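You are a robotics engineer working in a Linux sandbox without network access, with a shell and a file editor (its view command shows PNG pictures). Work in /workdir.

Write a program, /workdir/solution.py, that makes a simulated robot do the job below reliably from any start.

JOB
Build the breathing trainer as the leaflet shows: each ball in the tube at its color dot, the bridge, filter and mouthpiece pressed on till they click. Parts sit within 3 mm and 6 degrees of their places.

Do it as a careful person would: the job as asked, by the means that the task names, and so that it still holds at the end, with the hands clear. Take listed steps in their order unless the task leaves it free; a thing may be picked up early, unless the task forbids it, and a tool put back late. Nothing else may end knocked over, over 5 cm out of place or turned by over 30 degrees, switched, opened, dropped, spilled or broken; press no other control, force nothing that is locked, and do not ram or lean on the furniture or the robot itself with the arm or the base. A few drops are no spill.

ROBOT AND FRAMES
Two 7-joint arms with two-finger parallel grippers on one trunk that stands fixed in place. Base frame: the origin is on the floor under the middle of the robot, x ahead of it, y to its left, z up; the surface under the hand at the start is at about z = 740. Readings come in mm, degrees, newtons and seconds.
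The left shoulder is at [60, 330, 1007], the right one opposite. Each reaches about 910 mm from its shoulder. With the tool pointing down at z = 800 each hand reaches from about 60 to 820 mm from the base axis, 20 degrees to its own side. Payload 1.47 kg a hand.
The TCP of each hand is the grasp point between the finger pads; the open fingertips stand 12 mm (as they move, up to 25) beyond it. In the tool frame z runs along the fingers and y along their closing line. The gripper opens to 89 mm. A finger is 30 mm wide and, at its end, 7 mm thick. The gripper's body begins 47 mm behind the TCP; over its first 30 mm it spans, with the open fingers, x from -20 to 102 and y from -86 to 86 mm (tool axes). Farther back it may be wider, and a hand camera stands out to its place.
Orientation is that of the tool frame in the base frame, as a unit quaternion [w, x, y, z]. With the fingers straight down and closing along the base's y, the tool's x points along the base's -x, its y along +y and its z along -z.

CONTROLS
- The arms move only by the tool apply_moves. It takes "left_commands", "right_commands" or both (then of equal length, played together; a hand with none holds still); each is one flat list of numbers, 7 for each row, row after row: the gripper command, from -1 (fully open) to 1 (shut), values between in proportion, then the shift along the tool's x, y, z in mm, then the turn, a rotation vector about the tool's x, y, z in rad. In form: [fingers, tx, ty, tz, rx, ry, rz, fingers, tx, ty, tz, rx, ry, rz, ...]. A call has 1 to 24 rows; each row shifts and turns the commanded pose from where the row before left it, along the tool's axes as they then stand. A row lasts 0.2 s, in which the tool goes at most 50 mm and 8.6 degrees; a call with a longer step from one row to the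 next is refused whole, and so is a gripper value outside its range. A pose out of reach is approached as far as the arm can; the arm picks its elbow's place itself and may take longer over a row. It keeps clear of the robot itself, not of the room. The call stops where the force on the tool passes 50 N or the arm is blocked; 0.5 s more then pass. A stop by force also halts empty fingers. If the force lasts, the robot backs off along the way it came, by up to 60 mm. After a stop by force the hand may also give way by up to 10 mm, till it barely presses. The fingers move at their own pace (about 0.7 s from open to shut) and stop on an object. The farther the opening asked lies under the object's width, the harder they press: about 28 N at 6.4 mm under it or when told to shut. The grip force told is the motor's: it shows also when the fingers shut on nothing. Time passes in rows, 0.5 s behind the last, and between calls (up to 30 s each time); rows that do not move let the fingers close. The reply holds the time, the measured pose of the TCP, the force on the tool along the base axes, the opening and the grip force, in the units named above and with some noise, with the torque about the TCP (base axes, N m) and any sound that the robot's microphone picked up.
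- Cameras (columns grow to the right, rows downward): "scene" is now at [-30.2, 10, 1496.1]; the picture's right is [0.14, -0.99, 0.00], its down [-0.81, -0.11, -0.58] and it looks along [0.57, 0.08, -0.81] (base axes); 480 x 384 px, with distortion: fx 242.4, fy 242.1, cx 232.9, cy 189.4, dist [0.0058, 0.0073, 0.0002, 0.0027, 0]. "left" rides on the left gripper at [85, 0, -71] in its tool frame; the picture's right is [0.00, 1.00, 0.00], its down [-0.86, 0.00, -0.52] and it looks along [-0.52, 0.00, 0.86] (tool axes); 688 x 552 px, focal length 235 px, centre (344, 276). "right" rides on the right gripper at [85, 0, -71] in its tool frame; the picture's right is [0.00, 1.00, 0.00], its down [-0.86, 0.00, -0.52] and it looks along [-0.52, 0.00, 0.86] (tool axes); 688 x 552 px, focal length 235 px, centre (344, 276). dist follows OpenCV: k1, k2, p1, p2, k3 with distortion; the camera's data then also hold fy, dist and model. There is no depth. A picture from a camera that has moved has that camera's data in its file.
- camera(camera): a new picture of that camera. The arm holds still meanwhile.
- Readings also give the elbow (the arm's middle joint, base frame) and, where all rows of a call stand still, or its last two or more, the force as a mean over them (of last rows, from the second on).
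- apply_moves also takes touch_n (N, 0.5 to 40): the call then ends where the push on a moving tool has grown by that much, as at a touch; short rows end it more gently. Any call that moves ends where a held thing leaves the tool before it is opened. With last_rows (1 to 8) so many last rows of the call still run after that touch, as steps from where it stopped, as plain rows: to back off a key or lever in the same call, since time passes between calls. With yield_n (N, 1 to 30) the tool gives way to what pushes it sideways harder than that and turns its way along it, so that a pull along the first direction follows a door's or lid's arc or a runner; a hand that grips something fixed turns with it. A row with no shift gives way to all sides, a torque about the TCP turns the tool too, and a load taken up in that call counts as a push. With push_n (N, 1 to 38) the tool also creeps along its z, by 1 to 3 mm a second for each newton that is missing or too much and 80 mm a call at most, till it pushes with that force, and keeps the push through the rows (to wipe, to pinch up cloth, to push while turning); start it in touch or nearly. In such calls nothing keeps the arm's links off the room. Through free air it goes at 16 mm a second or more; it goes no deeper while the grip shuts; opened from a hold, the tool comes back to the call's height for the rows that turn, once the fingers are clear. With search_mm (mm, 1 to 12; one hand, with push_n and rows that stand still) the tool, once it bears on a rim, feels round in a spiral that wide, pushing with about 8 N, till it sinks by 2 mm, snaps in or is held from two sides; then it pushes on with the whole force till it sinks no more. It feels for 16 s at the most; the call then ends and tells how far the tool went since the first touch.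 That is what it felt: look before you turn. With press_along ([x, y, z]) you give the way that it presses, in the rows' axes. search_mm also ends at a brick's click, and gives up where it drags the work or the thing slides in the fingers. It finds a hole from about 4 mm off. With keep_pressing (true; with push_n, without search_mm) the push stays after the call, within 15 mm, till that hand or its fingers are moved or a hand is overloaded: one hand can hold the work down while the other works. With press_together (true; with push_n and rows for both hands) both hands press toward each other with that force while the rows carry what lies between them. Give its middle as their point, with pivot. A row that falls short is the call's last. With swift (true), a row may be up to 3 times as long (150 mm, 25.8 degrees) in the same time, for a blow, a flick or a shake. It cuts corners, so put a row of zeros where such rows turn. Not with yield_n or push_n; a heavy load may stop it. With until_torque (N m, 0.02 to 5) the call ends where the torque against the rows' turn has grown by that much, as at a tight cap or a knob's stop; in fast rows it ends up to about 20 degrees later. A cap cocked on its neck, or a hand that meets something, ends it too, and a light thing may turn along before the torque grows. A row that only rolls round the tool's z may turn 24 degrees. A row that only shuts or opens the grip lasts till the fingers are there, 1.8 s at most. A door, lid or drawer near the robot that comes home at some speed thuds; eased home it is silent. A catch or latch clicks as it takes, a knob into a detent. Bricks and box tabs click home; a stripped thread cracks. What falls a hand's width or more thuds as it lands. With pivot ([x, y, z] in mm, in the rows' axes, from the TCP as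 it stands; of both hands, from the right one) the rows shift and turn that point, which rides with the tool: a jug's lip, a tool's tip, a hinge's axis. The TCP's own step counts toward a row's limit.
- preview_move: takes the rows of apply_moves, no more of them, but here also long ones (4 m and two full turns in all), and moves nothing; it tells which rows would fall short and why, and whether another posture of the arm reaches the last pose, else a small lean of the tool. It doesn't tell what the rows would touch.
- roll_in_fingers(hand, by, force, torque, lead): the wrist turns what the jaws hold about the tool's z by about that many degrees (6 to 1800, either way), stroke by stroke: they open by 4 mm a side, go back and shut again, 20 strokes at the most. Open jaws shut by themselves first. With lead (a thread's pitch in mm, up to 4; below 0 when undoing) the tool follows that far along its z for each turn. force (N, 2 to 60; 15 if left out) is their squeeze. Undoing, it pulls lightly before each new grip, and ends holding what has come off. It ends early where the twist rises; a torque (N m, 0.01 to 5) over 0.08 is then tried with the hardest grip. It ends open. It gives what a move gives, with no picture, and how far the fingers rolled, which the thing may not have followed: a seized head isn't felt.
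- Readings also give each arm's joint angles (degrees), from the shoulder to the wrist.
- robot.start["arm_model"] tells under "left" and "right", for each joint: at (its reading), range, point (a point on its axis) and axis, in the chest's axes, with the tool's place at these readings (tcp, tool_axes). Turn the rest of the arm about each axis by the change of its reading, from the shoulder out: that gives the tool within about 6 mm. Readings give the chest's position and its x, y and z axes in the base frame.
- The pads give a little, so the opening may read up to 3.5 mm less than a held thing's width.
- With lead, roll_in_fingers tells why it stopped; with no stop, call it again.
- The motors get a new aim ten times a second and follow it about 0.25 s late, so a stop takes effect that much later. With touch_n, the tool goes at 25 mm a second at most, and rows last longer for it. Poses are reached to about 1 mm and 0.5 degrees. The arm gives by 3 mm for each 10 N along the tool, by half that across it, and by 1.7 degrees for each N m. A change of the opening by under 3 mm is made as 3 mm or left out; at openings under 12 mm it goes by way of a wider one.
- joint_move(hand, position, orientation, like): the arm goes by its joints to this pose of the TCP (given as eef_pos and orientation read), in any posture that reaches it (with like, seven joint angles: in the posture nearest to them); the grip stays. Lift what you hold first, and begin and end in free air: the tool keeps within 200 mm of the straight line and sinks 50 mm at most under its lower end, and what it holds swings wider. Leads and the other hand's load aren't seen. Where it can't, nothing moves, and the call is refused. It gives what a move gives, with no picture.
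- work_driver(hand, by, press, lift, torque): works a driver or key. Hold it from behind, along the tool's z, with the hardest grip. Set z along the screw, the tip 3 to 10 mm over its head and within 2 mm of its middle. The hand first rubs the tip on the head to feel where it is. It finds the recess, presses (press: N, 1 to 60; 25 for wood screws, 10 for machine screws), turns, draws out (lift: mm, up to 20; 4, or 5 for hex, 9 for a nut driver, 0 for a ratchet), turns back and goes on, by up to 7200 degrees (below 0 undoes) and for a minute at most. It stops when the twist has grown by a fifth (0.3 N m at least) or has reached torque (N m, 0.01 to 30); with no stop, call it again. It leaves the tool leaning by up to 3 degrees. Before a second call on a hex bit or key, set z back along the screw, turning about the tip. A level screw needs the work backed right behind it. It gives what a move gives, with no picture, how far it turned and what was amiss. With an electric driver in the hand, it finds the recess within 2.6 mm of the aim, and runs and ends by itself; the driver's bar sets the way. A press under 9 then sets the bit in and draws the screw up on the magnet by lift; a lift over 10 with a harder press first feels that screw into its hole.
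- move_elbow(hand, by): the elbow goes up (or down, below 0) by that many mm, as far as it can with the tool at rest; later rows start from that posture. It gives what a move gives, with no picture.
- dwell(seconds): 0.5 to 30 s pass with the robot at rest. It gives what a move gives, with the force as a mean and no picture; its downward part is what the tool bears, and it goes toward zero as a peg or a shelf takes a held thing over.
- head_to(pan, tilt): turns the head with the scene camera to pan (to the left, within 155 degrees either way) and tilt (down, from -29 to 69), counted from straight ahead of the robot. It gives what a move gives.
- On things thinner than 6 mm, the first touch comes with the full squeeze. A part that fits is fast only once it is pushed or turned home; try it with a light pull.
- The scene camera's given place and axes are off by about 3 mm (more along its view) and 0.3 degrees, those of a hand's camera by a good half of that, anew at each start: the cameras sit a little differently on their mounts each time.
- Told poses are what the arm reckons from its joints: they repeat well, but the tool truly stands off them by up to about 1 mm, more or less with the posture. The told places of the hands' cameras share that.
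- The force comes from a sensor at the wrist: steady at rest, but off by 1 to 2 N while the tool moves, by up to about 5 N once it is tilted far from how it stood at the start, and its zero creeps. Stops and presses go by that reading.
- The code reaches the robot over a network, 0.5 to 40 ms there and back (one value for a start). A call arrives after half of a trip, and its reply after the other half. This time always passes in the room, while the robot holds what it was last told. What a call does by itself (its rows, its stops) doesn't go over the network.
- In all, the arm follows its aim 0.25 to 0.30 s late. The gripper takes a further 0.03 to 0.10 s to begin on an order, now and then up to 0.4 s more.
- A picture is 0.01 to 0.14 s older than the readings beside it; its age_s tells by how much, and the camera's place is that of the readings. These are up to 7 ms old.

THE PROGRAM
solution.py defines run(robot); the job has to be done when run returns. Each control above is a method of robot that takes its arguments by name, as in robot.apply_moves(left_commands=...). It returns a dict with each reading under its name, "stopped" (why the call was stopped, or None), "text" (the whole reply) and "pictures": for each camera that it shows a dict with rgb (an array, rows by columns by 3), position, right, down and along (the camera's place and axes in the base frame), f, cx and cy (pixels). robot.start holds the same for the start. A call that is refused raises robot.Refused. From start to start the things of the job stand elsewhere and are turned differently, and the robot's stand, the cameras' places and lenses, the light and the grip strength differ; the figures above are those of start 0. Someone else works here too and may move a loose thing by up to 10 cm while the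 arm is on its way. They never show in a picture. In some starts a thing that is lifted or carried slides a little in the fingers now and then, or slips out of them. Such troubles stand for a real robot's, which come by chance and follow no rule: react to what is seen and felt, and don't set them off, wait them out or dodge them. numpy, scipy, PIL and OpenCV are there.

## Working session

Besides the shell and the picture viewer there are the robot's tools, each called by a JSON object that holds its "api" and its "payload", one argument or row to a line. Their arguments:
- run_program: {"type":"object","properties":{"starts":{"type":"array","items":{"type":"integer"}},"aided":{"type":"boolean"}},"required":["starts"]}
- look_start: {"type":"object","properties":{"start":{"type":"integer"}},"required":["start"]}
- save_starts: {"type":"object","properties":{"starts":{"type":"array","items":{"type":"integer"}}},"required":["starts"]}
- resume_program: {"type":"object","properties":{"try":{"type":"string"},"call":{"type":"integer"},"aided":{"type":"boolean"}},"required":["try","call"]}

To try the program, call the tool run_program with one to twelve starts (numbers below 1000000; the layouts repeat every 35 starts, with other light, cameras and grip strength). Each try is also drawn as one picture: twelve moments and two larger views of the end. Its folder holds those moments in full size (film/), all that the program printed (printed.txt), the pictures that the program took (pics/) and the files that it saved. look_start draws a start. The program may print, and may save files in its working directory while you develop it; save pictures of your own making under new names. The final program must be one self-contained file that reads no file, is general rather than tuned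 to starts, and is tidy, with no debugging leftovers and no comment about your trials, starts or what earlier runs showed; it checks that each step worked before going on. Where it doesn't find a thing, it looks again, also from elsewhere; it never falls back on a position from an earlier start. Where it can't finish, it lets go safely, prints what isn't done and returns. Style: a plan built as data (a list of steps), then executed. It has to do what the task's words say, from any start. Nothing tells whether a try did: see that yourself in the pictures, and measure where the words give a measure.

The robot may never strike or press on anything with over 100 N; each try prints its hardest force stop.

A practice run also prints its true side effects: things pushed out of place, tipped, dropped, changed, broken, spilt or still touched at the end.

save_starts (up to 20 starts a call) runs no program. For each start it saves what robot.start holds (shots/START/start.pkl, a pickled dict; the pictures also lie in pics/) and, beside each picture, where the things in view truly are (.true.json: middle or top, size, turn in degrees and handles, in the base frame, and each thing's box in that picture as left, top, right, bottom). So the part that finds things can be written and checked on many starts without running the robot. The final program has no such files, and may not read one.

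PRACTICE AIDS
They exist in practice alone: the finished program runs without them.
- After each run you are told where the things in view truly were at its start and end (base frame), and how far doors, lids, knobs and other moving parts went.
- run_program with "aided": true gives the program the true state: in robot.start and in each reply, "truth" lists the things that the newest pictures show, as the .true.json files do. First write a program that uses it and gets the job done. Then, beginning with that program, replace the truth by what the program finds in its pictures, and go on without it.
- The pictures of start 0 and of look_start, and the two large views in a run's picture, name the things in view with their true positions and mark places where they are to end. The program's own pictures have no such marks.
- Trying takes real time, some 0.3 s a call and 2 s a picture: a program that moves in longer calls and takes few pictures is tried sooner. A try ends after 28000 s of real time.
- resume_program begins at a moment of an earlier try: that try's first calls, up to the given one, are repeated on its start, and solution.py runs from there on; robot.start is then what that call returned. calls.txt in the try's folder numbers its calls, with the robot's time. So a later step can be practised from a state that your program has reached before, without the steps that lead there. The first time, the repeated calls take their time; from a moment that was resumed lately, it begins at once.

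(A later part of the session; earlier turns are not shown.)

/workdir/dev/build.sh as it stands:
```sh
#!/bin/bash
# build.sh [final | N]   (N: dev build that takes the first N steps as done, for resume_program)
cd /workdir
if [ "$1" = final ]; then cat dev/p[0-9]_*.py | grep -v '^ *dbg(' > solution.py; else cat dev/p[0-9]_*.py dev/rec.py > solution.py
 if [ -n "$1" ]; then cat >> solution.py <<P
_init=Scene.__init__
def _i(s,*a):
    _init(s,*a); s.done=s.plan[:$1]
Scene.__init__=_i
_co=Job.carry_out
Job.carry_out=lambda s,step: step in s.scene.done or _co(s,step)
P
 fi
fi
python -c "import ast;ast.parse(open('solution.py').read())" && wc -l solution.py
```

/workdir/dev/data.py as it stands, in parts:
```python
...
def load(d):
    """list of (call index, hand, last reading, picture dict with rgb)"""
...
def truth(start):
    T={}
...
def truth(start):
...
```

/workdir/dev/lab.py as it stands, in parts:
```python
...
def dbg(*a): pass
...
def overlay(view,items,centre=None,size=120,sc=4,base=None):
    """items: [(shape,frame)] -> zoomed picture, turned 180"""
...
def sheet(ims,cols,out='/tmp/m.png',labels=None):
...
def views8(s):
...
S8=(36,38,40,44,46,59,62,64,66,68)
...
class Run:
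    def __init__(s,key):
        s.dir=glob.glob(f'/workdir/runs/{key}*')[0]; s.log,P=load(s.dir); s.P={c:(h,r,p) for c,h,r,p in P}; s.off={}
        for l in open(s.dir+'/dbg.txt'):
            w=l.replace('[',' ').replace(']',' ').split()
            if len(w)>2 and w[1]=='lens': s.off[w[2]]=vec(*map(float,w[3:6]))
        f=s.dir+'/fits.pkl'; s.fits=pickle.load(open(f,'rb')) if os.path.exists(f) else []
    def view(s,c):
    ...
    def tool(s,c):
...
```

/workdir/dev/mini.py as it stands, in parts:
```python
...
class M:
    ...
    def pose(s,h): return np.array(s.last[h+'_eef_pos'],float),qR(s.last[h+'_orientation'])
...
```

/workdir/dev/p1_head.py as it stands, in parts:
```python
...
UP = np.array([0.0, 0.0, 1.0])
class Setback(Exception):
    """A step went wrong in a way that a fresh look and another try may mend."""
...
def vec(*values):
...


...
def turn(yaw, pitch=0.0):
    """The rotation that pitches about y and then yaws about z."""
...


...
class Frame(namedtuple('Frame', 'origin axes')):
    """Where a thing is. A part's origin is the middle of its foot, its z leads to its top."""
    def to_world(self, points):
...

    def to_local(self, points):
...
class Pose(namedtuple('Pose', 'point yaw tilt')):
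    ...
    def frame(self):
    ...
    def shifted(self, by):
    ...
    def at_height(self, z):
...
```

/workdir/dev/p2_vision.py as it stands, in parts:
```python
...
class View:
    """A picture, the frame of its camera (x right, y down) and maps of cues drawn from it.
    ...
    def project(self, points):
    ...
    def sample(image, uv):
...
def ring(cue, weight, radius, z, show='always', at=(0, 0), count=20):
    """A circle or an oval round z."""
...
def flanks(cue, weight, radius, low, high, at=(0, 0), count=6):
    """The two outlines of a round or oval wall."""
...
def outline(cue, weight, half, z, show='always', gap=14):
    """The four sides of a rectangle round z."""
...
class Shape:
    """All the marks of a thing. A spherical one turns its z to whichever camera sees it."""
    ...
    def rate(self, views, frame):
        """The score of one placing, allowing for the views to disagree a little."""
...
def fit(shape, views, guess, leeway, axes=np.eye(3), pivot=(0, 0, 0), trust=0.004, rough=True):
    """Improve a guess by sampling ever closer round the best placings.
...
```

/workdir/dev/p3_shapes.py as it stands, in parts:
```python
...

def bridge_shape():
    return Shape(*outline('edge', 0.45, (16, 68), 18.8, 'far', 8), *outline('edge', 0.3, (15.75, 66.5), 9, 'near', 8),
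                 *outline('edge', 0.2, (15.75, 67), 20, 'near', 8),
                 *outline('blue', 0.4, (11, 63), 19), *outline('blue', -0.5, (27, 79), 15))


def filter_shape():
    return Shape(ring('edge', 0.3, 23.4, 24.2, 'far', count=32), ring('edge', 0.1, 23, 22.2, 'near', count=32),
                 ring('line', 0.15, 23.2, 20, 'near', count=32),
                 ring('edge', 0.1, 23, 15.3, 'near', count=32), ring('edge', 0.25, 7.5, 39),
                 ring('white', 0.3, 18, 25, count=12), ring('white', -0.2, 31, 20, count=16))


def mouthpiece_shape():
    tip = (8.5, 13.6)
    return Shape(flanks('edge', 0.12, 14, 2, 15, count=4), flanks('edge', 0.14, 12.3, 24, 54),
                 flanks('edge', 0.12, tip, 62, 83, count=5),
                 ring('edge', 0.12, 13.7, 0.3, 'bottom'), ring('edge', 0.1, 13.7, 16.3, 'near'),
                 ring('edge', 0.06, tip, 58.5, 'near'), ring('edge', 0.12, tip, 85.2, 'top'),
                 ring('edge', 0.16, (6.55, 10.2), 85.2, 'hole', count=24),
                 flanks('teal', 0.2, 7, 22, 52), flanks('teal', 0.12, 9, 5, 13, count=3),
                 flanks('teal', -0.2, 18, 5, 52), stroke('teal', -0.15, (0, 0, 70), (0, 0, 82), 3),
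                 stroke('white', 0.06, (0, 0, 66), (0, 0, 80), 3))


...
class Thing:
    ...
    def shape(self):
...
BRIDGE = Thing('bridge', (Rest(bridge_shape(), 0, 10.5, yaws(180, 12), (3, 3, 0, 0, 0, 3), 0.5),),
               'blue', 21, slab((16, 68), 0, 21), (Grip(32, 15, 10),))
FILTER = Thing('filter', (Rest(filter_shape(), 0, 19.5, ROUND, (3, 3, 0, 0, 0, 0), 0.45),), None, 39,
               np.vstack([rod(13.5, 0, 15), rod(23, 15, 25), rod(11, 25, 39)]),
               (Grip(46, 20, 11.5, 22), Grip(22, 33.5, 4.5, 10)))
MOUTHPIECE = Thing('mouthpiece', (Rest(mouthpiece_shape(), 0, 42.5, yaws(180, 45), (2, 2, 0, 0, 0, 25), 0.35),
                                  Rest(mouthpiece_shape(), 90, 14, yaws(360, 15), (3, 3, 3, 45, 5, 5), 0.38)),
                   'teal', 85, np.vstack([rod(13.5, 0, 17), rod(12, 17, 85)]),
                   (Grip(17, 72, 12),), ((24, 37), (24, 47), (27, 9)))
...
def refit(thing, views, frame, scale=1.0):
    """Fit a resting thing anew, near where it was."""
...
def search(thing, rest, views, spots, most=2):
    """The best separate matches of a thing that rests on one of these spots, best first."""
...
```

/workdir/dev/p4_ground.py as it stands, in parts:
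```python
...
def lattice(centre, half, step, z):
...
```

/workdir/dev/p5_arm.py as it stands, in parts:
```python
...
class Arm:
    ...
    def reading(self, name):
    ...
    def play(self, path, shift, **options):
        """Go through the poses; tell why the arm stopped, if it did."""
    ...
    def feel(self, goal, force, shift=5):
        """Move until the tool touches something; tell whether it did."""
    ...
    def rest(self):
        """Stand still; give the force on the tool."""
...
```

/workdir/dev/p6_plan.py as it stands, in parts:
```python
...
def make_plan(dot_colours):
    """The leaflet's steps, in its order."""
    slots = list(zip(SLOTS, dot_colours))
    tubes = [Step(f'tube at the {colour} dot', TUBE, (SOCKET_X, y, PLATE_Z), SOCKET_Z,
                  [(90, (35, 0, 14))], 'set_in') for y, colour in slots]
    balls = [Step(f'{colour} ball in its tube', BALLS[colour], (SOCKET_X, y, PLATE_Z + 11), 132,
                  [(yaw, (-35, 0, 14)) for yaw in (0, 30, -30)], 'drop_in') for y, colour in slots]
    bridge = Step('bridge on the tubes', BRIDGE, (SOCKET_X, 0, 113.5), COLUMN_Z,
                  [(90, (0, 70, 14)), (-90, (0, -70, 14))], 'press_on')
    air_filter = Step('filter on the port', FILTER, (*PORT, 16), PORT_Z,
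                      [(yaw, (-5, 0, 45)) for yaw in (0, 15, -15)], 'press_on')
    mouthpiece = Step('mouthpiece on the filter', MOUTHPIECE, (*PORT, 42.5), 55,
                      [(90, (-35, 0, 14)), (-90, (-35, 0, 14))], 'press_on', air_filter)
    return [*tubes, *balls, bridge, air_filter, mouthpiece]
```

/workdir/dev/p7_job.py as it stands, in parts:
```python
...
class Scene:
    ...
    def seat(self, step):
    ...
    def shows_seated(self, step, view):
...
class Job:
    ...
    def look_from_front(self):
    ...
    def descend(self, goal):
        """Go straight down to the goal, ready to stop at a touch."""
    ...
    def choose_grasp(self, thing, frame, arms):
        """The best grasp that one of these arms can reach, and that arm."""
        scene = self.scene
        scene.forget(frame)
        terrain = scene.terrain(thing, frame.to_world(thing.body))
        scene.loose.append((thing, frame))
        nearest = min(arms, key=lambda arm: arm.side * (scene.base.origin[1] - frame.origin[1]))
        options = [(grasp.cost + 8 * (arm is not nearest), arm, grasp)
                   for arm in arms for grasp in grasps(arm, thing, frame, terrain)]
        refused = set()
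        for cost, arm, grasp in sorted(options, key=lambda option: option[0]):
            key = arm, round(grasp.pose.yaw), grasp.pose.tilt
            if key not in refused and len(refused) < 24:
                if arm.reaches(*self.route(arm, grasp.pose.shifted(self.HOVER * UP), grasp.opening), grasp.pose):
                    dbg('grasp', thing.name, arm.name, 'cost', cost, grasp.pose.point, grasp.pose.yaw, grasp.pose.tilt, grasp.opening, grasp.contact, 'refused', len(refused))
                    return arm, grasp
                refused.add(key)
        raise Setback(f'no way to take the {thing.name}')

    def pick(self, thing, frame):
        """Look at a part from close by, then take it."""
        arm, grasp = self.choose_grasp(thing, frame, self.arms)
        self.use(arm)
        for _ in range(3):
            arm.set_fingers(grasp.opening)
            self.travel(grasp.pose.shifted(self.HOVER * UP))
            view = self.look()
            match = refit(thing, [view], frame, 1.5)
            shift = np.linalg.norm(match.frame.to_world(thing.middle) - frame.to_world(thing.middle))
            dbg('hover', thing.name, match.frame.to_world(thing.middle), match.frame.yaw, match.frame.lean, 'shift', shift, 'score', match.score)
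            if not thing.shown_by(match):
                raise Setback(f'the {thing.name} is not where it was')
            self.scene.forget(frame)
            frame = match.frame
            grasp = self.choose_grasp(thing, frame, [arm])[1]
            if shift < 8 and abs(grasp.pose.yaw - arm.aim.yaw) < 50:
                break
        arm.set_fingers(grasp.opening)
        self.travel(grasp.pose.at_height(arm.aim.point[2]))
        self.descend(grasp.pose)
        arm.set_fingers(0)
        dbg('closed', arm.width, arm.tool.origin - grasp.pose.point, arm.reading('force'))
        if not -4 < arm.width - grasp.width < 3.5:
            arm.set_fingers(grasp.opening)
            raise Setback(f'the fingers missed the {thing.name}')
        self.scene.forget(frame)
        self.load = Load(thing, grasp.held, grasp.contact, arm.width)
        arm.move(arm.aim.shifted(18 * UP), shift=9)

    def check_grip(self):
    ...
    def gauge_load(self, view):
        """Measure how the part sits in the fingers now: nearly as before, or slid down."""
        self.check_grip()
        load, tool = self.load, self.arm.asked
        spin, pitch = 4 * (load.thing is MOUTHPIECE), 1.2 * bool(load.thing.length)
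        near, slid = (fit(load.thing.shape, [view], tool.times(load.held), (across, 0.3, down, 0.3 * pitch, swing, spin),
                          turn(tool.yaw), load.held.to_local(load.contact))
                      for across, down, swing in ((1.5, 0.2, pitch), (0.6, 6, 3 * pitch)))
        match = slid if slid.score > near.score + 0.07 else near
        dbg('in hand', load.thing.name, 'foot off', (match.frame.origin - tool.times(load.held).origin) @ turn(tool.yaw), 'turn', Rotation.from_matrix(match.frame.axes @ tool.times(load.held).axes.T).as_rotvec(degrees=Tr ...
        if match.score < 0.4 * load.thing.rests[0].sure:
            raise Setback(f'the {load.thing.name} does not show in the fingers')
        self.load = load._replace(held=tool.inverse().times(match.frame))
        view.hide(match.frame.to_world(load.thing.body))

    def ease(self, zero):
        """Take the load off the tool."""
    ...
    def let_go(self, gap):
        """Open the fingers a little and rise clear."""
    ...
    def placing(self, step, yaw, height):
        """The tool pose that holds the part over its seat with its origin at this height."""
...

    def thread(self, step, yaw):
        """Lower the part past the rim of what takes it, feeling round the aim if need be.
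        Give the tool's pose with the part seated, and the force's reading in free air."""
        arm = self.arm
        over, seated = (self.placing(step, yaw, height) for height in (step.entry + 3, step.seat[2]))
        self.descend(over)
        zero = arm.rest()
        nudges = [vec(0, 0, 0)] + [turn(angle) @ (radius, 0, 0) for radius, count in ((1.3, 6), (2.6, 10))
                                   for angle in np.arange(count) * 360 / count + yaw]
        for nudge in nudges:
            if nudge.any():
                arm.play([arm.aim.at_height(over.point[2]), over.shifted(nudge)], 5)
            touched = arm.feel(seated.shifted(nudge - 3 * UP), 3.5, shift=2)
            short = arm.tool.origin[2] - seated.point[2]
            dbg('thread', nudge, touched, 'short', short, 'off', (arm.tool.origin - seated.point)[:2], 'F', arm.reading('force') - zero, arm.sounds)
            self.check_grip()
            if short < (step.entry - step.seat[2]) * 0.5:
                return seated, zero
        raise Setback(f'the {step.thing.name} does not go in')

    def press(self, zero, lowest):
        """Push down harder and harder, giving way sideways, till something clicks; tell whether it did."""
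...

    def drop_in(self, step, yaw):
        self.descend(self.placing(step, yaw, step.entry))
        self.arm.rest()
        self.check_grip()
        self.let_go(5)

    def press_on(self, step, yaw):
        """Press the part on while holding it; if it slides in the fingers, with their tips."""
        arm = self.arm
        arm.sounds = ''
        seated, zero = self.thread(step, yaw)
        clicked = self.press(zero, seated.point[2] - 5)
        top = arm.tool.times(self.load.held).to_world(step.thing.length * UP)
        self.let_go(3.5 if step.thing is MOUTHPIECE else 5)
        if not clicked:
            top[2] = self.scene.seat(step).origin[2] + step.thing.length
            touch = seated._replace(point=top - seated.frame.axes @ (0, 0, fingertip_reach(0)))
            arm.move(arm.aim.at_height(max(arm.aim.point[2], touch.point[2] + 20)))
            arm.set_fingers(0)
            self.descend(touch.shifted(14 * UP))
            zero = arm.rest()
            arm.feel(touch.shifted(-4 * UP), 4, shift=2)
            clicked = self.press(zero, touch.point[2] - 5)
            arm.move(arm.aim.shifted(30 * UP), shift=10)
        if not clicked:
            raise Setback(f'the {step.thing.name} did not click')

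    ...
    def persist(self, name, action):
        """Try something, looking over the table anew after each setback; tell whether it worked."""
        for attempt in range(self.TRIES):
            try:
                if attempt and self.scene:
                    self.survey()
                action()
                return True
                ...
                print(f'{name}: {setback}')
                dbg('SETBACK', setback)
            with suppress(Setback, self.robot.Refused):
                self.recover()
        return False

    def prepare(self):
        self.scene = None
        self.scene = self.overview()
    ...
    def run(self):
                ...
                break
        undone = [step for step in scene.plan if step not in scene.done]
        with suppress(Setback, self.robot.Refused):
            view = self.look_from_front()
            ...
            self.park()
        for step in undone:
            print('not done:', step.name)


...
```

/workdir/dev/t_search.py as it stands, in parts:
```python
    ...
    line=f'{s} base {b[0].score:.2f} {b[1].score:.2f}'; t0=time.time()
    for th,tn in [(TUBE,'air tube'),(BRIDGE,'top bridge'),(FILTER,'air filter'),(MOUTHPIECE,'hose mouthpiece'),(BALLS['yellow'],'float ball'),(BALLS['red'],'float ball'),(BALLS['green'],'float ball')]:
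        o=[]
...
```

View /tmp/m.png

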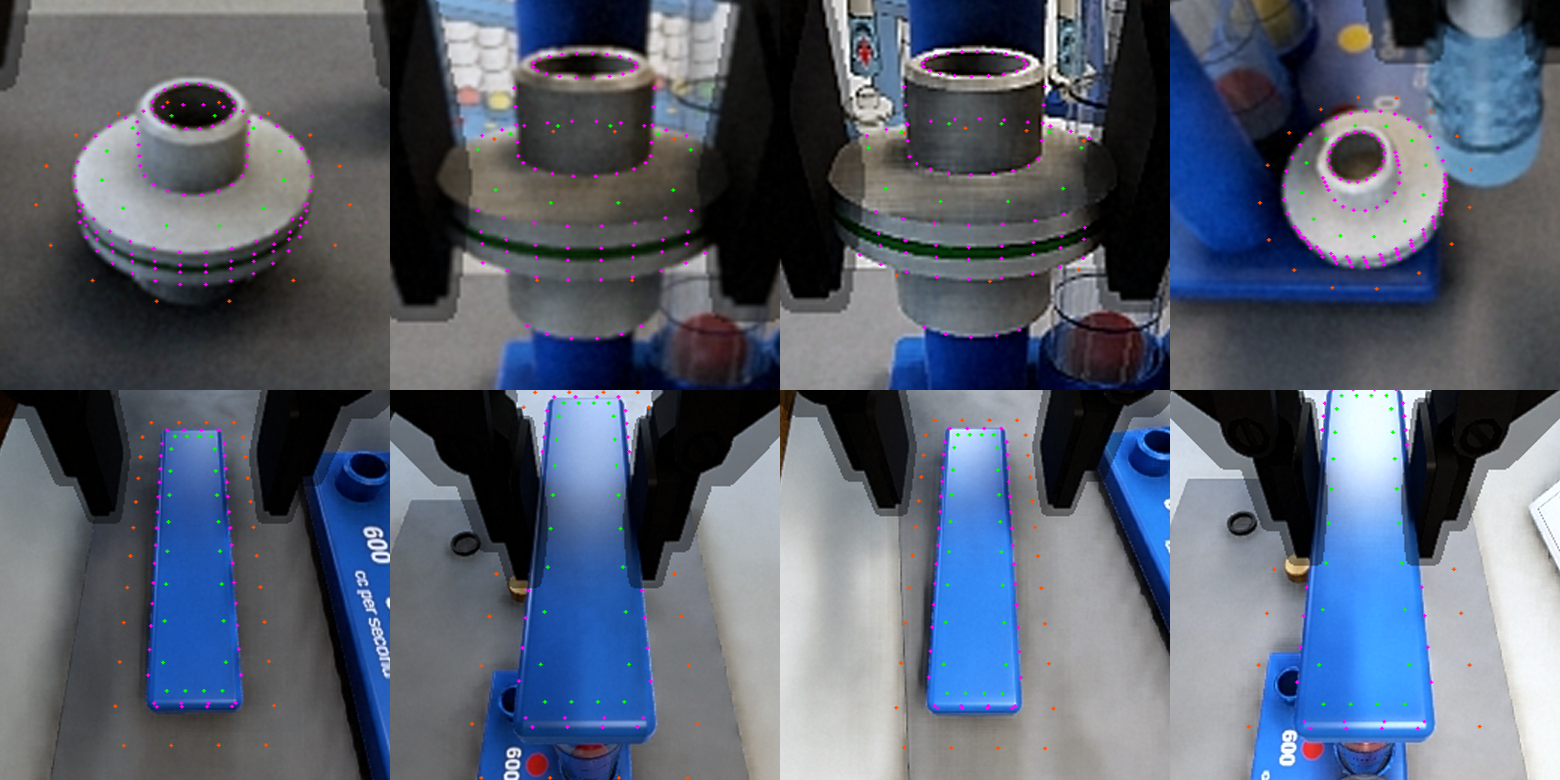

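```bash
cd /workdir && python - <<'E'
p='dev/p3_shapes.py'; s=open(p).read()
a=s.index("def filter_shape():"); b=s.index("def mouthpiece_shape():")
s=s[:a]+'''def filter_shape():
    return Shape(ring('edge', 0.22, 23.2, 24.1, 'far', count=32),
                 *[ring('edge', 0.1, 23.1, z, 'near', count=32) for z in (16.1, 19, 20.9, 24.1)],
                 ring('edge', 0.2, 7.6, 39), flanks('edge', 0.06, 10.4, 28, 36, count=4),
                 ring('edge', 0.12, 10.4, 26, 'near'), ring('edge', 0.25, 13.5, 0, 'overhung'),
                 ring('white', 0.25, 18, 25, count=12), ring('white', -0.15, 31, 20, count=16))


'''+s[b:]
open(p,'w').write(s)
E
cat > /tmp/a.py <<'E'
from lab import *
ims=[];lab=[]
for k in ('014_start108','014_start105','011_start72','011_start73'):
    R=Run(k)
    for l in open(R.dir+'/dbg.txt'):
        if 'hover bridge' in l: hov=int(l[1:l.index(']')])
        if 'in hand bridge' in l: last=int(l[1:l.index(']')]); print(k,l.strip()[:100])
        if ' base [' in l and 'last' in dir() and l.startswith(f'[{last}]'): print(l.strip())
    for c,idx in ((hov,5),(last,4)):
        v=R.view(c); f=[Frame(*x[idx]) for x in R.fits if x[0]==c and x[1]=='bridge'][0]
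        sgn=np.sign(f.to_local(v.camera.origin)[1])
        row=[]
        for e in (-sgn,sgn):
            g=f.to_world(lattice((0,0),(22,12),0.125,15)*(1,-sgn,1)+(0,e*68,0)).swapaxes(0,1)[::-1]
            im=np.ascontiguousarray(View.sample(v.rgb,v.project(g)).clip(0,255).astype(np.uint8))
            for yy in range(0,192,16): cv2.line(im,(0,yy),(14 if yy!=96 else 40,yy),(255,255,0),1)
            row.append(im)
        ims.append(np.vstack(row)); lab.append(f'{k[-3:]} {c} cam {f.to_local(v.camera.origin).round()}')
sheet(ims,4,labels=lab)
E
dev/py /tmp/a.py
```

```text
014_start108 [209] in hand bridge foot off [ 3.72 -0.13 -0.09] turn [-0.03 -0.96 -0.  ] score 0.59 0.55 w 31.9
[209] base [458.27  18.66 749.  ] 0.05 0.72
014_start105 [238] in hand bridge foot off [ 0.62  0.15 -0.13] turn [-0.05  0.43 -0.  ] score 0.48 0.51 w 32.0
[238] base [508.05  18.29 749.  ] -0.33 0.73Traceback (most recent call last):
  File "/tmp/a.py", line 10, in <module>
    v=R.view(c); f=[Frame(*x[idx]) for x in R.fits if x[0]==c and x[1]=='bridge'][0]
  File "/workdir/dev/lab.py", line 59, in view
    h,r,p=s.P[c]; return mkview(h,r,p,s.off[h])
          ~~~^^^
KeyError: 238
```

View /tmp/m.png

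```text
The path /tmp/m.png does not exist. Please provide a valid path.
```

```bash
cd /workdir && sed -i "s/,'011_start72','011_start73')/)/" /tmp/a.py && dev/py /tmp/a.py >/dev/null; grep -h -E "bridge" runs/011_start7*/dbg.txt | cut -c1-140 | grep -v survey | head -20
```

```text
[23]   found bridge [349.8   37.56 759.5 ] 0.0 0.77
[167] grasp bridge left cost 0.39 [349.8   37.56 778.54] 79.68 0 48 [ 0.    0.   14.54] refused 0
[172] hover bridge [352.03  36.44 759.5 ] -10.43 0.0 shift 2.5 score 0.76
[173] grasp bridge left cost 0.39 [352.03  36.44 778.54] 79.57 0 48 [ 0.    0.   14.54] refused 0
[219] confirm bridge on the tubes [ 2.96 -1.78  0.62] 0.01 0.62 heard: snap
[23]   found bridge [354.99  41.3  759.5 ] 0.0 0.72
[167] grasp bridge left cost 0.5 [354.99  41.3  778.54] 90.42 0 48 [ 0.    0.   14.54] refused 0
[172] hover bridge [354.7   39.41 759.5 ] -0.43 0.0 shift 1.9 score 0.72
[173] grasp bridge left cost 0.49 [354.7   39.41 778.54] 89.57 0 48 [ 0.    0.   14.54] refused 0
[202] confirm bridge on the tubes [ 2.    0.93 -1.32] -0.85 0.51 heard: snap
```

View /tmp/m.png

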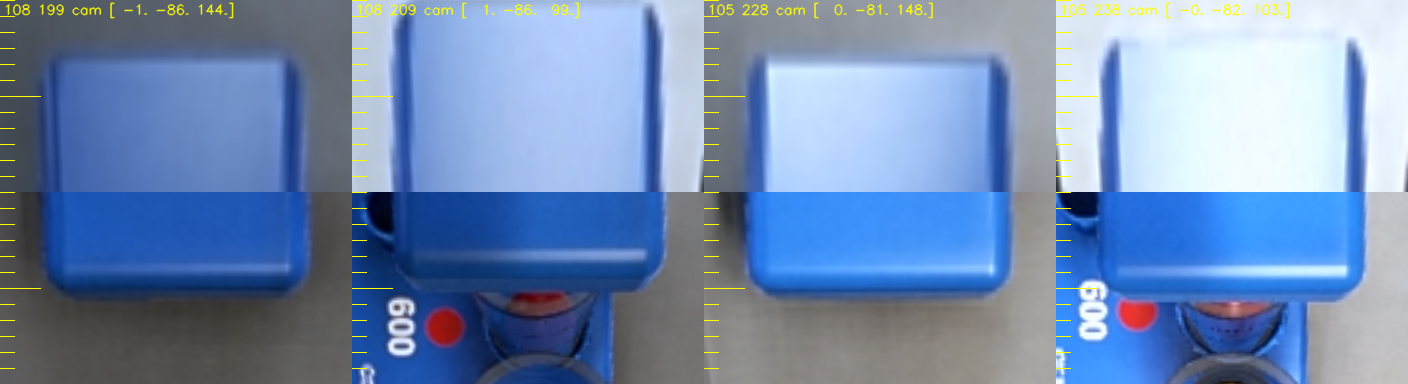

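```bash
cd /workdir && python - <<'E'
p='dev/p3_shapes.py'; s=open(p).read()
a=s.index("def bridge_shape():"); b=s.index("def filter_shape():")
s=s[:a]+'''def bridge_shape():
    return Shape(*outline('edge', 0.45, (16, 68), 18.8, 'far', 8), *outline('edge', 0.7, (16, 68), 11.5, 'near', 8),
                 *outline('edge', -0.25, (18.7, 70.7), 11.5, 'near', 8),
                 *outline('blue', 0.4, (11, 63), 19), *outline('blue', -0.5, (27, 79), 15))


'''+s[b:]
open(p,'w').write(s)
p='dev/p7_job.py'; s=open(p).read()
a=s.index("    def thread(self"); b=s.index("    def drop_in(self")
s=s[:a]+'''    def push(self, zero, lowest, most):
        """Push down harder and harder, giving way sideways, till something clicks,
        the TCP is that low or the force that high."""
        arm = self.arm
        force = arm.reading('force') - zero
        while 'snap' not in arm.sounds and force[2] < most and arm.tool.origin[2] > lowest:
            goal = arm.aim.shifted(vec(*(force / self.STIFFNESS)[:2], -1.5 if force[2] > most - 10 else -2.5))
            if arm.play([goal] * 3, 5):
                break
            force = arm.reading('force') - zero
            dbg('push', arm.tool.origin[2] - lowest, force, arm.sounds)

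    def thread(self, step, yaw, force):
        """Lower the part past the rim of what takes it, feeling round the aim if need be.
        Give the tool's pose with the part seated, and the force's reading in free air."""
        arm = self.arm
        over, seated = (self.placing(step, yaw, height) for height in (step.entry + 3, step.seat[2]))
        inside = seated.point[2] + (step.entry - step.seat[2]) / 2
        self.descend(over)
        zero, arm.sounds = arm.rest(), ''
        nudges = [vec(0, 0, 0)] + [turn(angle) @ (radius, 0, 0) for radius, count in ((1.5, 6), (3, 8))
                                   for angle in np.arange(count) * 360 / count + yaw]
        for nudge in nudges:
            if nudge.any():
                arm.play([arm.aim.at_height(over.point[2]), over.shifted(nudge)], 5)
            arm.feel(seated.shifted(nudge - 3 * UP), 3.5, shift=2)
            dbg('thread', nudge, 'short', arm.tool.origin[2] - seated.point[2], 'off', (arm.tool.origin - seated.point)[:2], 'F', arm.reading('force') - zero, arm.sounds)
            self.push(zero, inside, force)
            self.check_grip()
            if arm.tool.origin[2] <= inside:
                return seated, zero
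        raise Setback(f'the {step.thing.name} does not go in')

    def set_in(self, step, yaw):
        self.ease(self.thread(step, yaw, 4)[1])
        self.let_go(6)

'''+s[b:]
s=s.replace('''        arm.sounds = ''
        seated, zero = self.thread(step, yaw)
        clicked = self.press(zero, seated.point[2] - 5)
''','''        seated, zero = self.thread(step, yaw, 9)
        self.push(zero, seated.point[2] - 5, self.HARDEST_PRESS)
        self.ease(zero)
''')
s=s.replace('''        if not clicked:
            top[2]''','''        if 'snap' not in arm.sounds:
            top[2]''')
s=s.replace('''            clicked = self.press(zero, touch.point[2] - 5)
''','''            self.push(zero, touch.point[2] - 5, self.HARDEST_PRESS)
            self.ease(zero)
''')
s=s.replace('''        if not clicked:
            raise''','''        if 'snap' not in arm.sounds:
            raise''')
s=s.replace('''        with suppress(Setback, self.robot.Refused):
            view = self.look_from_front()
            for step in scene.done:
                if not scene.shows_seated(step, view):
                    print('in doubt:', step.name)
''','')
s=s.replace('''        undone = [step for step in scene.plan if step not in scene.done]
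''','')
s=s.replace('''        for step in undone:
            print('not done:', step.name)
''','''        for step in scene.plan[len(scene.done):]:
            print('not done:', step.name)
''')
s=s.replace("options = [(grasp.cost + 8 * (arm is not nearest), arm, grasp)","options = [(grasp.cost + 8 * (arm is not nearest) + abs(grasp.pose.yaw - arm.aim.yaw) / 90, arm, grasp)")
s=s.replace("match = refit(thing, [view], frame, 1.5)\n","match = refit(thing, [view], refit(thing, [view], frame, 1.5).frame, 0.7)\n")
s=s.replace("abs(grasp.pose.yaw - arm.aim.yaw) < 50:","abs(grasp.pose.yaw - arm.aim.yaw) < 20:")
s=s.replace("spin, pitch = 4 * (load.thing is MOUTHPIECE)","spin, pitch = 2 * (load.thing is MOUTHPIECE)")
open(p,'w').write(s)
E
cat > /tmp/a.py <<'E'
from lab import *
for k in ('014_start108','014_start105'):
    R=Run(k)
    for l in open(R.dir+'/dbg.txt'):
        c=int(l[1:l.index(']')])
        if 'hover bridge' in l:
            F=[x for x in R.fits if x[0]==c and x[1]=='bridge'][0]; m=refit(BRIDGE,[R.view(c)],Frame(*F[5])); d=m.frame.origin-F[5][0]; print('hover',m.frame.origin,m.score)
        if 'in hand bridge' in l or ('in hand mouth' in l and c<400):
            th=BRIDGE if 'bridge' in l else MOUTHPIECE
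            F=[x for x in R.fits if x[0]==c and x[1]==th.name][0]; g=Frame(*F[4]); v=R.view(c)
            for lee in ((1.5,.3,.2,.36,1.2,4*(th is MOUTHPIECE)),(0.6,.3,6,.36,3.6,4*(th is MOUTHPIECE))):
                m=fit(th.shape,[v],g,lee,turn(v.tool.yaw),(0,0,15 if th is BRIDGE else 72))
                print(k[-3:],c,th.name,(m.frame.origin-g.origin)@turn(v.tool.yaw),Rotation.from_matrix(m.frame.axes@g.axes.T).as_rotvec(degrees=True)@turn(v.tool.yaw),round(m.score,2))
# survey scores
for s in S8:
    V=views8(s); V=V['left'][:2]+V['right'][:2]; T=truth(s); out=[]
    for th,nm in ((BRIDGE,'top bridge'),(FILTER,'air filter'),(MOUTHPIECE,'hose mouthpiece')):
        c=vec(*T[nm][0]['centre']); best=max((m for r in th.rests for m in search(th,r,V,lattice(c,(30,30),6 if len(r.yaws)>4 else 4,749 if c[2]-(th.rests[-1].height if T[nm][0]['tilt']>45 else th.rests[0].height)>744 else 740))),key=lambda m:m.score)
        out.append(f'{th.name} {best.frame.to_world(th.middle)-c} {best.score:.2f}')
    print(s,' | '.join(out))
E
dev/py /tmp/a.py
```

```text
hover [355.44  39.59 749.  ] 0.6819778680801392
108 209 bridge [ 4.41 -0.09  0.01] [-0.03 -0.52  0.  ] 0.64
108 209 bridge [0.75 0.13 0.85] [-0.03 -1.5  -0.  ] 0.55
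108 295 mouthpiece [ 2.   -0.23  0.12] [-0.18  0.67  3.27] 0.59
108 295 mouthpiece [ 1.16 -0.08  1.97] [-0.14 -0.17  2.24] 0.57
108 299 mouthpiece [ 0.38 -0.02  0.09] [0.02 0.9  1.33] 0.58
108 299 mouthpiece [-0.35  0.09  1.24] [0.01 0.56 1.61] 0.59
108 340 mouthpiece [0.4  0.44 0.1 ] [0.35 0.95 6.33] 0.56
108 340 mouthpiece [-0.27  0.38  1.3 ] [0.3  0.46 6.52] 0.57
108 384 mouthpiece [ 2.81 -0.36 -0.08] [-0.34 -0.61 -4.67] 0.58
108 384 mouthpiece [2.07 0.45 1.7 ] [ 0.14 -1.25 -3.38] 0.54
108 388 mouthpiece [ 0.77  0.07 -0.11] [ 0.02 -1.22 -3.53] 0.59
108 388 mouthpiece [ 1.23  0.01 -1.11] [ 0.01 -0.79 -3.81] 0.6
hover [396.47  73.76 749.  ] 0.3967588543891907
hover [391.25  36.45 749.  ] 0.7326560616493225
105 238 bridge [-0.98 -0.03 -0.23] [-0.03 -0.56  0.  ] 0.5
105 238 bridge [-0.41 -0.14 -1.65] [-0.02 -1.68 -0.  ] 0.54
105 325 mouthpiece [ 1.96  0.38 -0.29] [0.31 0.64 2.4 ] 0.41
105 325 mouthpiece [ 2.57  0.46 -1.35] [ 0.34 -1.66 -1.3 ] 0.42
105 357 mouthpiece [ 1.66 -0.26  0.12] [-0.11  0.16  2.6 ] 0.52
105 357 mouthpiece [ 0.85 -0.36  1.69] [-0.25 -0.4   2.85] 0.54
105 361 mouthpiece [ 0.58 -0.16  0.16] [-0.02  0.74  1.67] 0.53
105 361 mouthpiece [-0.33 -0.2   1.71] [-0.12  0.22  2.23] 0.55
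36 bridge [-0.97 -0.41  0.5 ] 0.66 | filter [-0.82  0.19  0.5 ] 0.71 | mouthpiece [-1.38 -0.54  1.32] 0.59
38 bridge [0.04 0.22 0.5 ] 0.68 | filter [0.48 0.76 0.5 ] 0.68 | mouthpiece [-0.    0.62  0.5 ] 0.45
40 bridge [3.27 2.56 0.5 ] 0.47 | filter [-0.04  0.41  0.5 ] 0.70 | mouthpiece [ 0.78 -0.58 -0.44] 0.57
44 bridge [1.53 2.65 0.5 ] 0.37 | filter [-0.42  0.1   0.5 ] 0.77 | mouthpiece [ 0.93 -0.82 -0.16] 0.52
46 bridge [-1.79  0.48  0.5 ] 0.69 | filter [-0.56  0.85  0.5 ] 0.71 | mouthpiece [-0.73  1.28  1.74] 0.47
59 bridge [ 0.24 -3.03  0.5 ] 0.70 | filter [ 0.35 -0.46  0.5 ] 0.67 | mouthpiece [ 3.69 -2.11 -2.9 ] 0.48
62 bridge [-1.12 -0.09  0.5 ] 0.70 | filter [-0.7   0.75  0.5 ] 0.70 | mouthpiece [-0.54  0.32  1.02] 0.61
64 bridge [-0.03 -0.78  0.5 ] 0.68 | filter [-0.22 -0.35  0.5 ] 0.71 | mouthpiece [-0.27 -1.14  1.06] 0.61
66 bridge [-1.66  5.86  0.5 ] 0.70 | filter [-1.07  0.98  0.5 ] 0.75 | mouthpiece [-1.68  0.66  0.99] 0.61
68 bridge [-0.48 -0.29  0.5 ] 0.75 | filter [-0.42 -0.38  0.5 ] 0.71 | mouthpiece [-0.28 -0.42  0.91] 0.63
```

```bash
cd /workdir && cat > /tmp/a.py <<'E'
from lab import *
ims=[]
for s in (40,44,66,59):
    V=views8(s); V=V['left'][:2]+V['right'][:2]; T=truth(s); t=T['top bridge'][0]; c=vec(*t['centre']); print(T['top bridge'])
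    m=search(BRIDGE,BRIDGE.rests[0],V,lattice(c,(30,30),6,749))[0]; f=Frame(vec(c[0],c[1],749),turn(t['yaw']+90))
    print(s,m.frame.origin,m.frame.yaw,m.score,BRIDGE.shape.rate(V,f),[round(BRIDGE.shape.rate([v],f),2) for v in V])
    ims+=[overlay(v,[(BRIDGE.shape,m.frame)],size=170,sc=2) for v in (V[0],V[2])]
sheet(ims,4)
E
dev/py /tmp/a.py
```

```text
[{'name': 'top bridge', 'centre': [275.0, 64.0, 759.0], 'size': [136.0, 32.0, 21.0], 'yaw': 123.0, 'tilt': 0, 'foot_top_z': [749.0, 770.0], 'box': [22, 0, 44, 8]}]
40 [278.27  66.56 749.  ] 32.101790438191344 0.4692399501800537 0.4130707085132599 [0.47, 0.0, 0.35, 0.0]
[{'name': 'top bridge', 'centre': [329.0, 61.0, 759.0], 'size': [136.0, 32.0, 21.0], 'yaw': 141.0, 'tilt': 0, 'foot_top_z': [749.0, 770.0], 'box': [172, 96, 236, 201]}]
44 [330.53  63.65 749.  ] 51.38793830791812 0.367648720741272 0.3574559688568115 [0.01, 0.0, 0.59, 0.11]
[{'name': 'top bridge', 'centre': [310.0, 16.0, 759.0], 'size': [136.0, 32.0, 21.0], 'yaw': -87.0, 'tilt': 0, 'foot_top_z': [749.0, 770.0], 'box': [142, 116, 242, 147]}]
66 [308.34  21.86 749.  ] 3.3951260193244224 0.6963276863098145 0.6277159452438354 [0.58, 0.0, 0.64, 0.0]
[{'name': 'top bridge', 'centre': [355.0, -10.0, 759.0], 'size': [136.0, 32.0, 21.0], 'yaw': -90.0, 'tilt': 0, 'foot_top_z': [749.0, 770.0], 'box': [194, 181, 283, 202]}]
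59 [355.24 -13.03 749.  ] 0.9184669904532683 0.700502872467041 0.6781599521636963 [0.62, 0.0, 0.61, 0.0]
```

View /tmp/m.png

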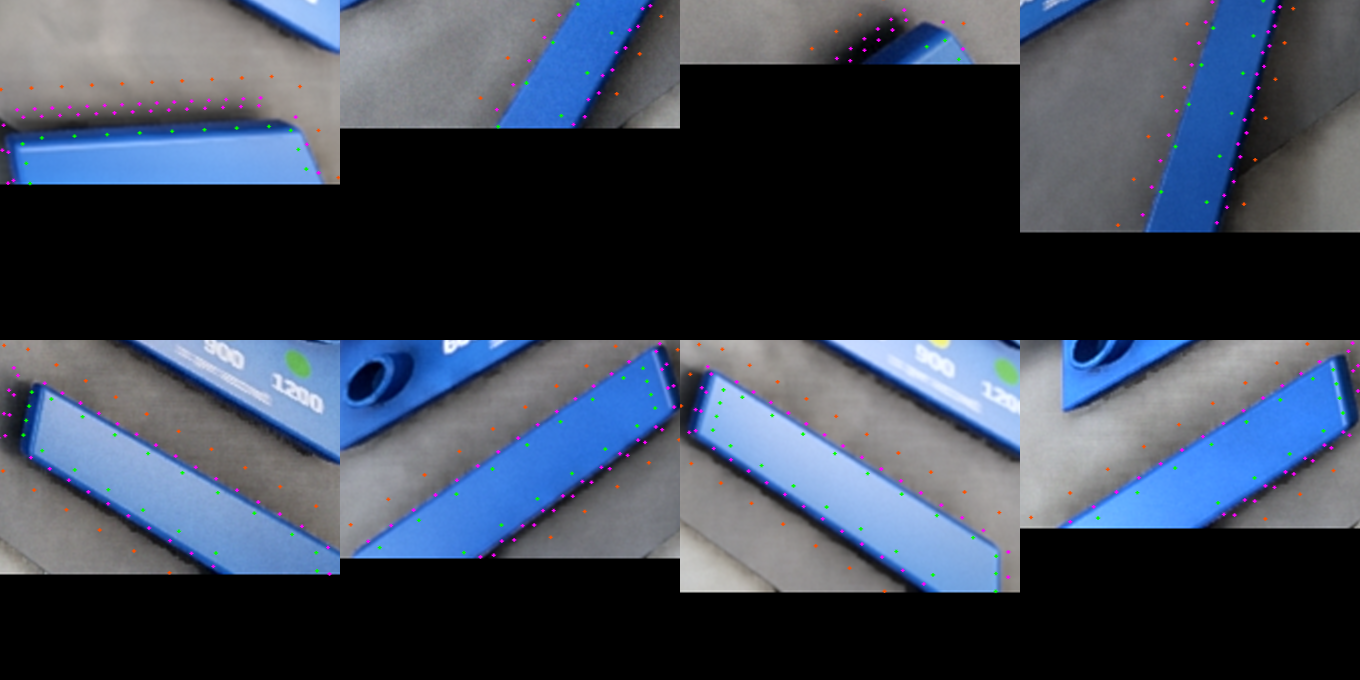

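```bash
cd /workdir && python - <<'E'
p='dev/p6_plan.py'; s=open(p).read()
s=s.replace("[(90, (0, 70, 14)), (-90, (0, -70, 14))]","[(90, (-80, 70, 14)), (-90, (-80, -70, 14))]")
open(p,'w').write(s)
E
dev/build.sh; cat > dev/sum.sh <<'E'
#!/bin/bash
# sum.sh RUN : short summary of each start's dbg
for d in /workdir/runs/$1*; do echo "== $(basename $d)"; grep -E "SETBACK|Traceback|Error|wall|snap$" $d/dbg.txt | cut -c1-150; echo "threads: $(grep -c thread $d/dbg.txt) surveys: $(grep -c '] survey' $d/dbg.txt)"; done
E
chmod +x dev/sum.sh
```

```text
1560 solution.py
```

{"api": "run_program", "payload": {
  "starts": [109,129,106,134]
}}

```text
start 109: the program ran to its end; ended at 531 s after 425 calls; force stops 0; side effects: none; picture: runs/016_start109/film.png
truly, at the start (base frame, mm): air tube middle [490.0, 251.0, 801.0], turned 17.0 degrees; float ball middle [285.0, -132.0, 760.0], turned -136.0 degrees; air tube middle [420.0, 340.0, 801.0], turned -90.0 degrees; float ball middle [240.0, 289.0, 751.0], turned -154.0 degrees; air tube middle [375.0, 270.0, 801.0], turned -90.0 degrees; float ball middle [241.0, -45.0, 751.0], turned 1.0 degrees; top bridge middle [300.0, 172.0, 759.0], turned 71.0 degrees; air filter middle [374.0, 0.0, 768.0], turned -90.0 degrees; hose mouthpiece middle [427.0, -96.0, 762.0], turned -57.0 degrees; trainer base middle [408.0, 120.0, 809.0], turned -90.0 degrees; trainer kit board middle [390.0, 120.0, 750.0], turned -90.0 degrees; breathing trainer leaflet middle [725.0, 76.0, 873.0], turned -77.0 degrees; day cup middle [530.0, -253.0, 755.0], turned -90.0 degrees; day cup middle [460.0, -274.0, 755.0], turned -90.0 degrees; timer battery middle [610.0, -267.0, 769.0], turned -90.0 degrees; battery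 block middle [610.0, -290.0, 749.0], turned -90.0 degrees
truly, at the end (base frame, mm): air tube middle [427.0, 101.0, 817.0], turned 17.0 degrees; float ball middle [427.0, 135.0, 776.0], turned -92.0 degrees; air tube middle [427.0, 68.0, 817.0], turned -90.0 degrees; float ball middle [427.0, 102.0, 776.0], turned -169.0 degrees; air tube middle [427.0, 135.0, 817.0], turned -75.0 degrees; float ball middle [427.0, 68.0, 776.0], turned 1.0 degrees; top bridge middle [427.0, 119.0, 873.0], turned 90.0 degrees; air filter middle [384.0, 170.0, 785.0], turned -98.0 degrees; hose mouthpiece middle [383.0, 170.0, 833.0], turned -89.0 degrees; day cup middle [460.0, -347.0, 755.0], turned -90.0 degrees; day cup middle [460.0, -420.0, 755.0], turned -90.0 degrees; day cup middle [460.0, -274.0, 755.0], turned -90.0 degrees; day cup middle [530.0, -325.0, 755.0], turned -90.0 degrees; day cup middle [530.0, -397.0, 755.0], turned -90.0 degrees; day cup middle [530.0, -253.0, 755.0], turned -90.0 degrees; trainer base middle [407.0, 119.0, 809.0], turned -90.0 degrees
mouthpiece on the filter: the mouthpiece has slipped out
mouthpiece on the filter: the right arm stopped: stopped in row 13 (right hand): the held thing left the tool; the commanded pose is now the measured one

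start 129: the program ran to its end; ended at 1359 s after 1120 calls; force stops 0; side effects: none; picture: runs/016_start129/film.png
truly, at the start (base frame, mm): air tube middle [634.0, 60.0, 754.0], turned -92.0 degrees; float ball middle [377.0, -289.0, 760.0], turned -123.0 degrees; air tube middle [470.0, 190.0, 801.0], turned -90.0 degrees; float ball middle [322.0, 169.0, 760.0], turned -148.0 degrees; air tube middle [394.0, 137.0, 801.0], turned 114.0 degrees; float ball middle [368.0, -145.0, 760.0], turned 32.0 degrees; top bridge middle [355.0, -10.0, 759.0], turned -90.0 degrees; air filter middle [455.0, -170.0, 768.0], turned -90.0 degrees; hose mouthpiece middle [608.0, -197.0, 758.0], turned 37.0 degrees; trainer base middle [458.0, -30.0, 809.0], turned -90.0 degrees; trainer kit board middle [440.0, -30.0, 750.0], turned -90.0 degrees; day cup middle [510.0, -424.0, 755.0], turned -90.0 degrees; day cup middle [580.0, -403.0, 755.0], turned -90.0 degrees; timer battery middle [660.0, -417.0, 769.0], turned -90.0 degrees
truly, at the end (base frame, mm): air tube middle [470.0, -64.0, 818.0], turned -22.0 degrees; float ball middle [468.0, 4.0, 776.0], turned -41.0 degrees; air tube middle [468.0, -30.0, 817.0], turned -69.0 degrees; float ball middle [470.0, -30.0, 776.0], turned 80.0 degrees; air tube middle [467.0, 4.0, 817.0], turned 145.0 degrees; float ball middle [471.0, -64.0, 776.0], turned 123.0 degrees; top bridge middle [467.0, -13.0, 873.0], turned -86.0 degrees; air filter middle [421.0, 36.0, 785.0], turned -87.0 degrees; hose mouthpiece middle [340.0, 5.0, 791.0], turned 30.0 degrees; day cup middle [510.0, -424.0, 755.0], turned -90.0 degrees; day cup middle [510.0, -497.0, 755.0], turned -90.0 degrees; day cup middle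 [580.0, -403.0, 755.0], turned -90.0 degrees; day cup middle [580.0, -475.0, 755.0], turned -90.0 degrees; day cup middle [510.0, -570.0, 755.0], turned -90.0 degrees; day cup middle [580.0, -547.0, 755.0], turned -90.0 degrees; timer battery middle [660.0, -417.0, 769.0], turned -90.0 degrees
mouthpiece on the filter: the mouthpiece is not where it was
mouthpiece on the filter: the mouthpiece does not go in
mouthpiece on the filter: the mouthpiece does not go in
mouthpiece on the filter: the mouthpiece does not go in
mouthpiece on the filter: the mouthpiece does not go in
mouthpiece on the filter: the mouthpiece does not go in
not done: mouthpiece on the filter

start 106: the program ran to its end; ended at 418 s after 335 calls; force stops 0; side effects: none; picture: runs/016_start106/film.png
truly, at the start (base frame, mm): air tube middle [454.0, 241.0, 801.0], turned -141.0 degrees; float ball middle [215.0, -108.0, 751.0], turned 139.0 degrees; air tube middle [402.0, 323.0, 801.0], turned -161.0 degrees; float ball middle [340.0, 332.0, 760.0], turned 158.0 degrees; air tube middle [379.0, 244.0, 801.0], turned -8.0 degrees; float ball middle [240.0, -6.0, 751.0], turned -37.0 degrees; top bridge middle [310.0, 120.0, 759.0], turned 81.0 degrees; air filter middle [405.0, -20.0, 768.0], turned -90.0 degrees; hose mouthpiece middle [500.0, -52.0, 762.0], turned 55.0 degrees; trainer base middle [408.0, 120.0, 809.0], turned -90.0 degrees; breathing trainer leaflet middle [706.0, 42.0, 873.0], turned -105.0 degrees; trainer kit board middle [390.0, 120.0, 750.0], turned -90.0 degrees; day cup middle [530.0, -253.0, 755.0], turned -90.0 degrees; day cup middle [460.0, -274.0, 755.0], turned -90.0 degrees; timer battery middle [610.0, -267.0, 769.0], turned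 -90.0 degrees; day cup middle [530.0, -325.0, 755.0], turned -90.0 degrees
truly, at the end (base frame, mm): air tube middle [427.0, 103.0, 817.0], turned -141.0 degrees; air tube middle [427.0, 70.0, 817.0], turned -162.0 degrees; air tube middle [427.0, 137.0, 817.0], turned 7.0 degrees; top bridge middle [427.0, 120.0, 873.0], turned 90.0 degrees; air filter middle [383.0, 171.0, 785.0], turned -90.0 degrees; hose mouthpiece middle [383.0, 172.0, 833.0], turned 100.0 degrees; day cup middle [460.0, -347.0, 755.0], turned -90.0 degrees; day cup middle [460.0, -420.0, 755.0], turned -90.0 degrees; day cup middle [460.0, -274.0, 755.0], turned -90.0 degrees; day cup middle [530.0, -325.0, 755.0], turned -90.0 degrees; day cup middle [530.0, -397.0, 755.0], turned -90.0 degrees; day cup middle [530.0, -253.0, 755.0], turned -90.0 degrees; trainer base middle [407.0, 120.0, 809.0], turned -90.0 degrees; timer battery middle [610.0, -313.0, 769.0], turned -90.0 degrees; trainer kit board middle [390.0, 120.0, 750.0], turned -90.0 degrees; day cup middle [603.0, -400.0, 755.0], turned -90.0 degrees

start 134: the program ran to its end; ended at 424 s after 353 calls; force stops 0; side effects: none; picture: runs/016_start134/film.png
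truly, at the start (base frame, mm): air tube middle [670.0, 129.0, 801.0], turned 104.0 degrees; float ball middle [513.0, -221.0, 760.0], turned 82.0 degrees; air tube middle [620.0, 240.0, 801.0], turned -90.0 degrees; float ball middle [528.0, 258.0, 760.0], turned 143.0 degrees; air tube middle [575.0, 170.0, 801.0], turned -90.0 degrees; float ball middle [490.0, -148.0, 760.0], turned 56.0 degrees; top bridge middle [505.0, 40.0, 759.0], turned -90.0 degrees; air filter middle [605.0, -120.0, 768.0], turned -90.0 degrees; hose mouthpiece middle [689.0, -265.0, 753.0], turned -83.0 degrees; trainer base middle [608.0, 20.0, 809.0], turned -90.0 degrees; trainer kit board middle [590.0, 20.0, 750.0], turned -90.0 degrees
truly, at the end (base frame, mm): air tube middle [628.0, 38.0, 817.0], turned 134.0 degrees; float ball middle [513.0, -221.0, 760.0], turned 82.0 degrees; air tube middle [529.0, 155.0, 801.0], turned -110.0 degrees; float ball middle [528.0, 258.0, 760.0], turned 143.0 degrees; air tube middle [628.0, 4.0, 817.0], turned -75.0 degrees; float ball middle [490.0, -148.0, 760.0], turned 56.0 degrees; top bridge middle [505.0, 40.0, 759.0], turned -90.0 degrees; air filter middle [605.0, -120.0, 768.0], turned -90.0 degrees; hose mouthpiece middle [689.0, -265.0, 753.0], turned -83.0 degrees; day cup middle [660.0, -374.0, 755.0], turned -90.0 degrees; day cup middle [660.0, -447.0, 755.0], turned -90.0 degrees
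tube at the green dot: the left arm fell short
tube at the green dot: the left arm fell short
tube at the green dot: the left arm fell short
tube at the green dot: the left arm fell short
tube at the green dot: the left arm fell short
tube at the green dot: the left arm fell short
not done: tube at the green dot
not done: red ball in its tube
not done: yellow ball in its tube
not done: green ball in its tube
not done: bridge on the tubes
not done: filter on the port
not done: mouthpiece on the filter
```

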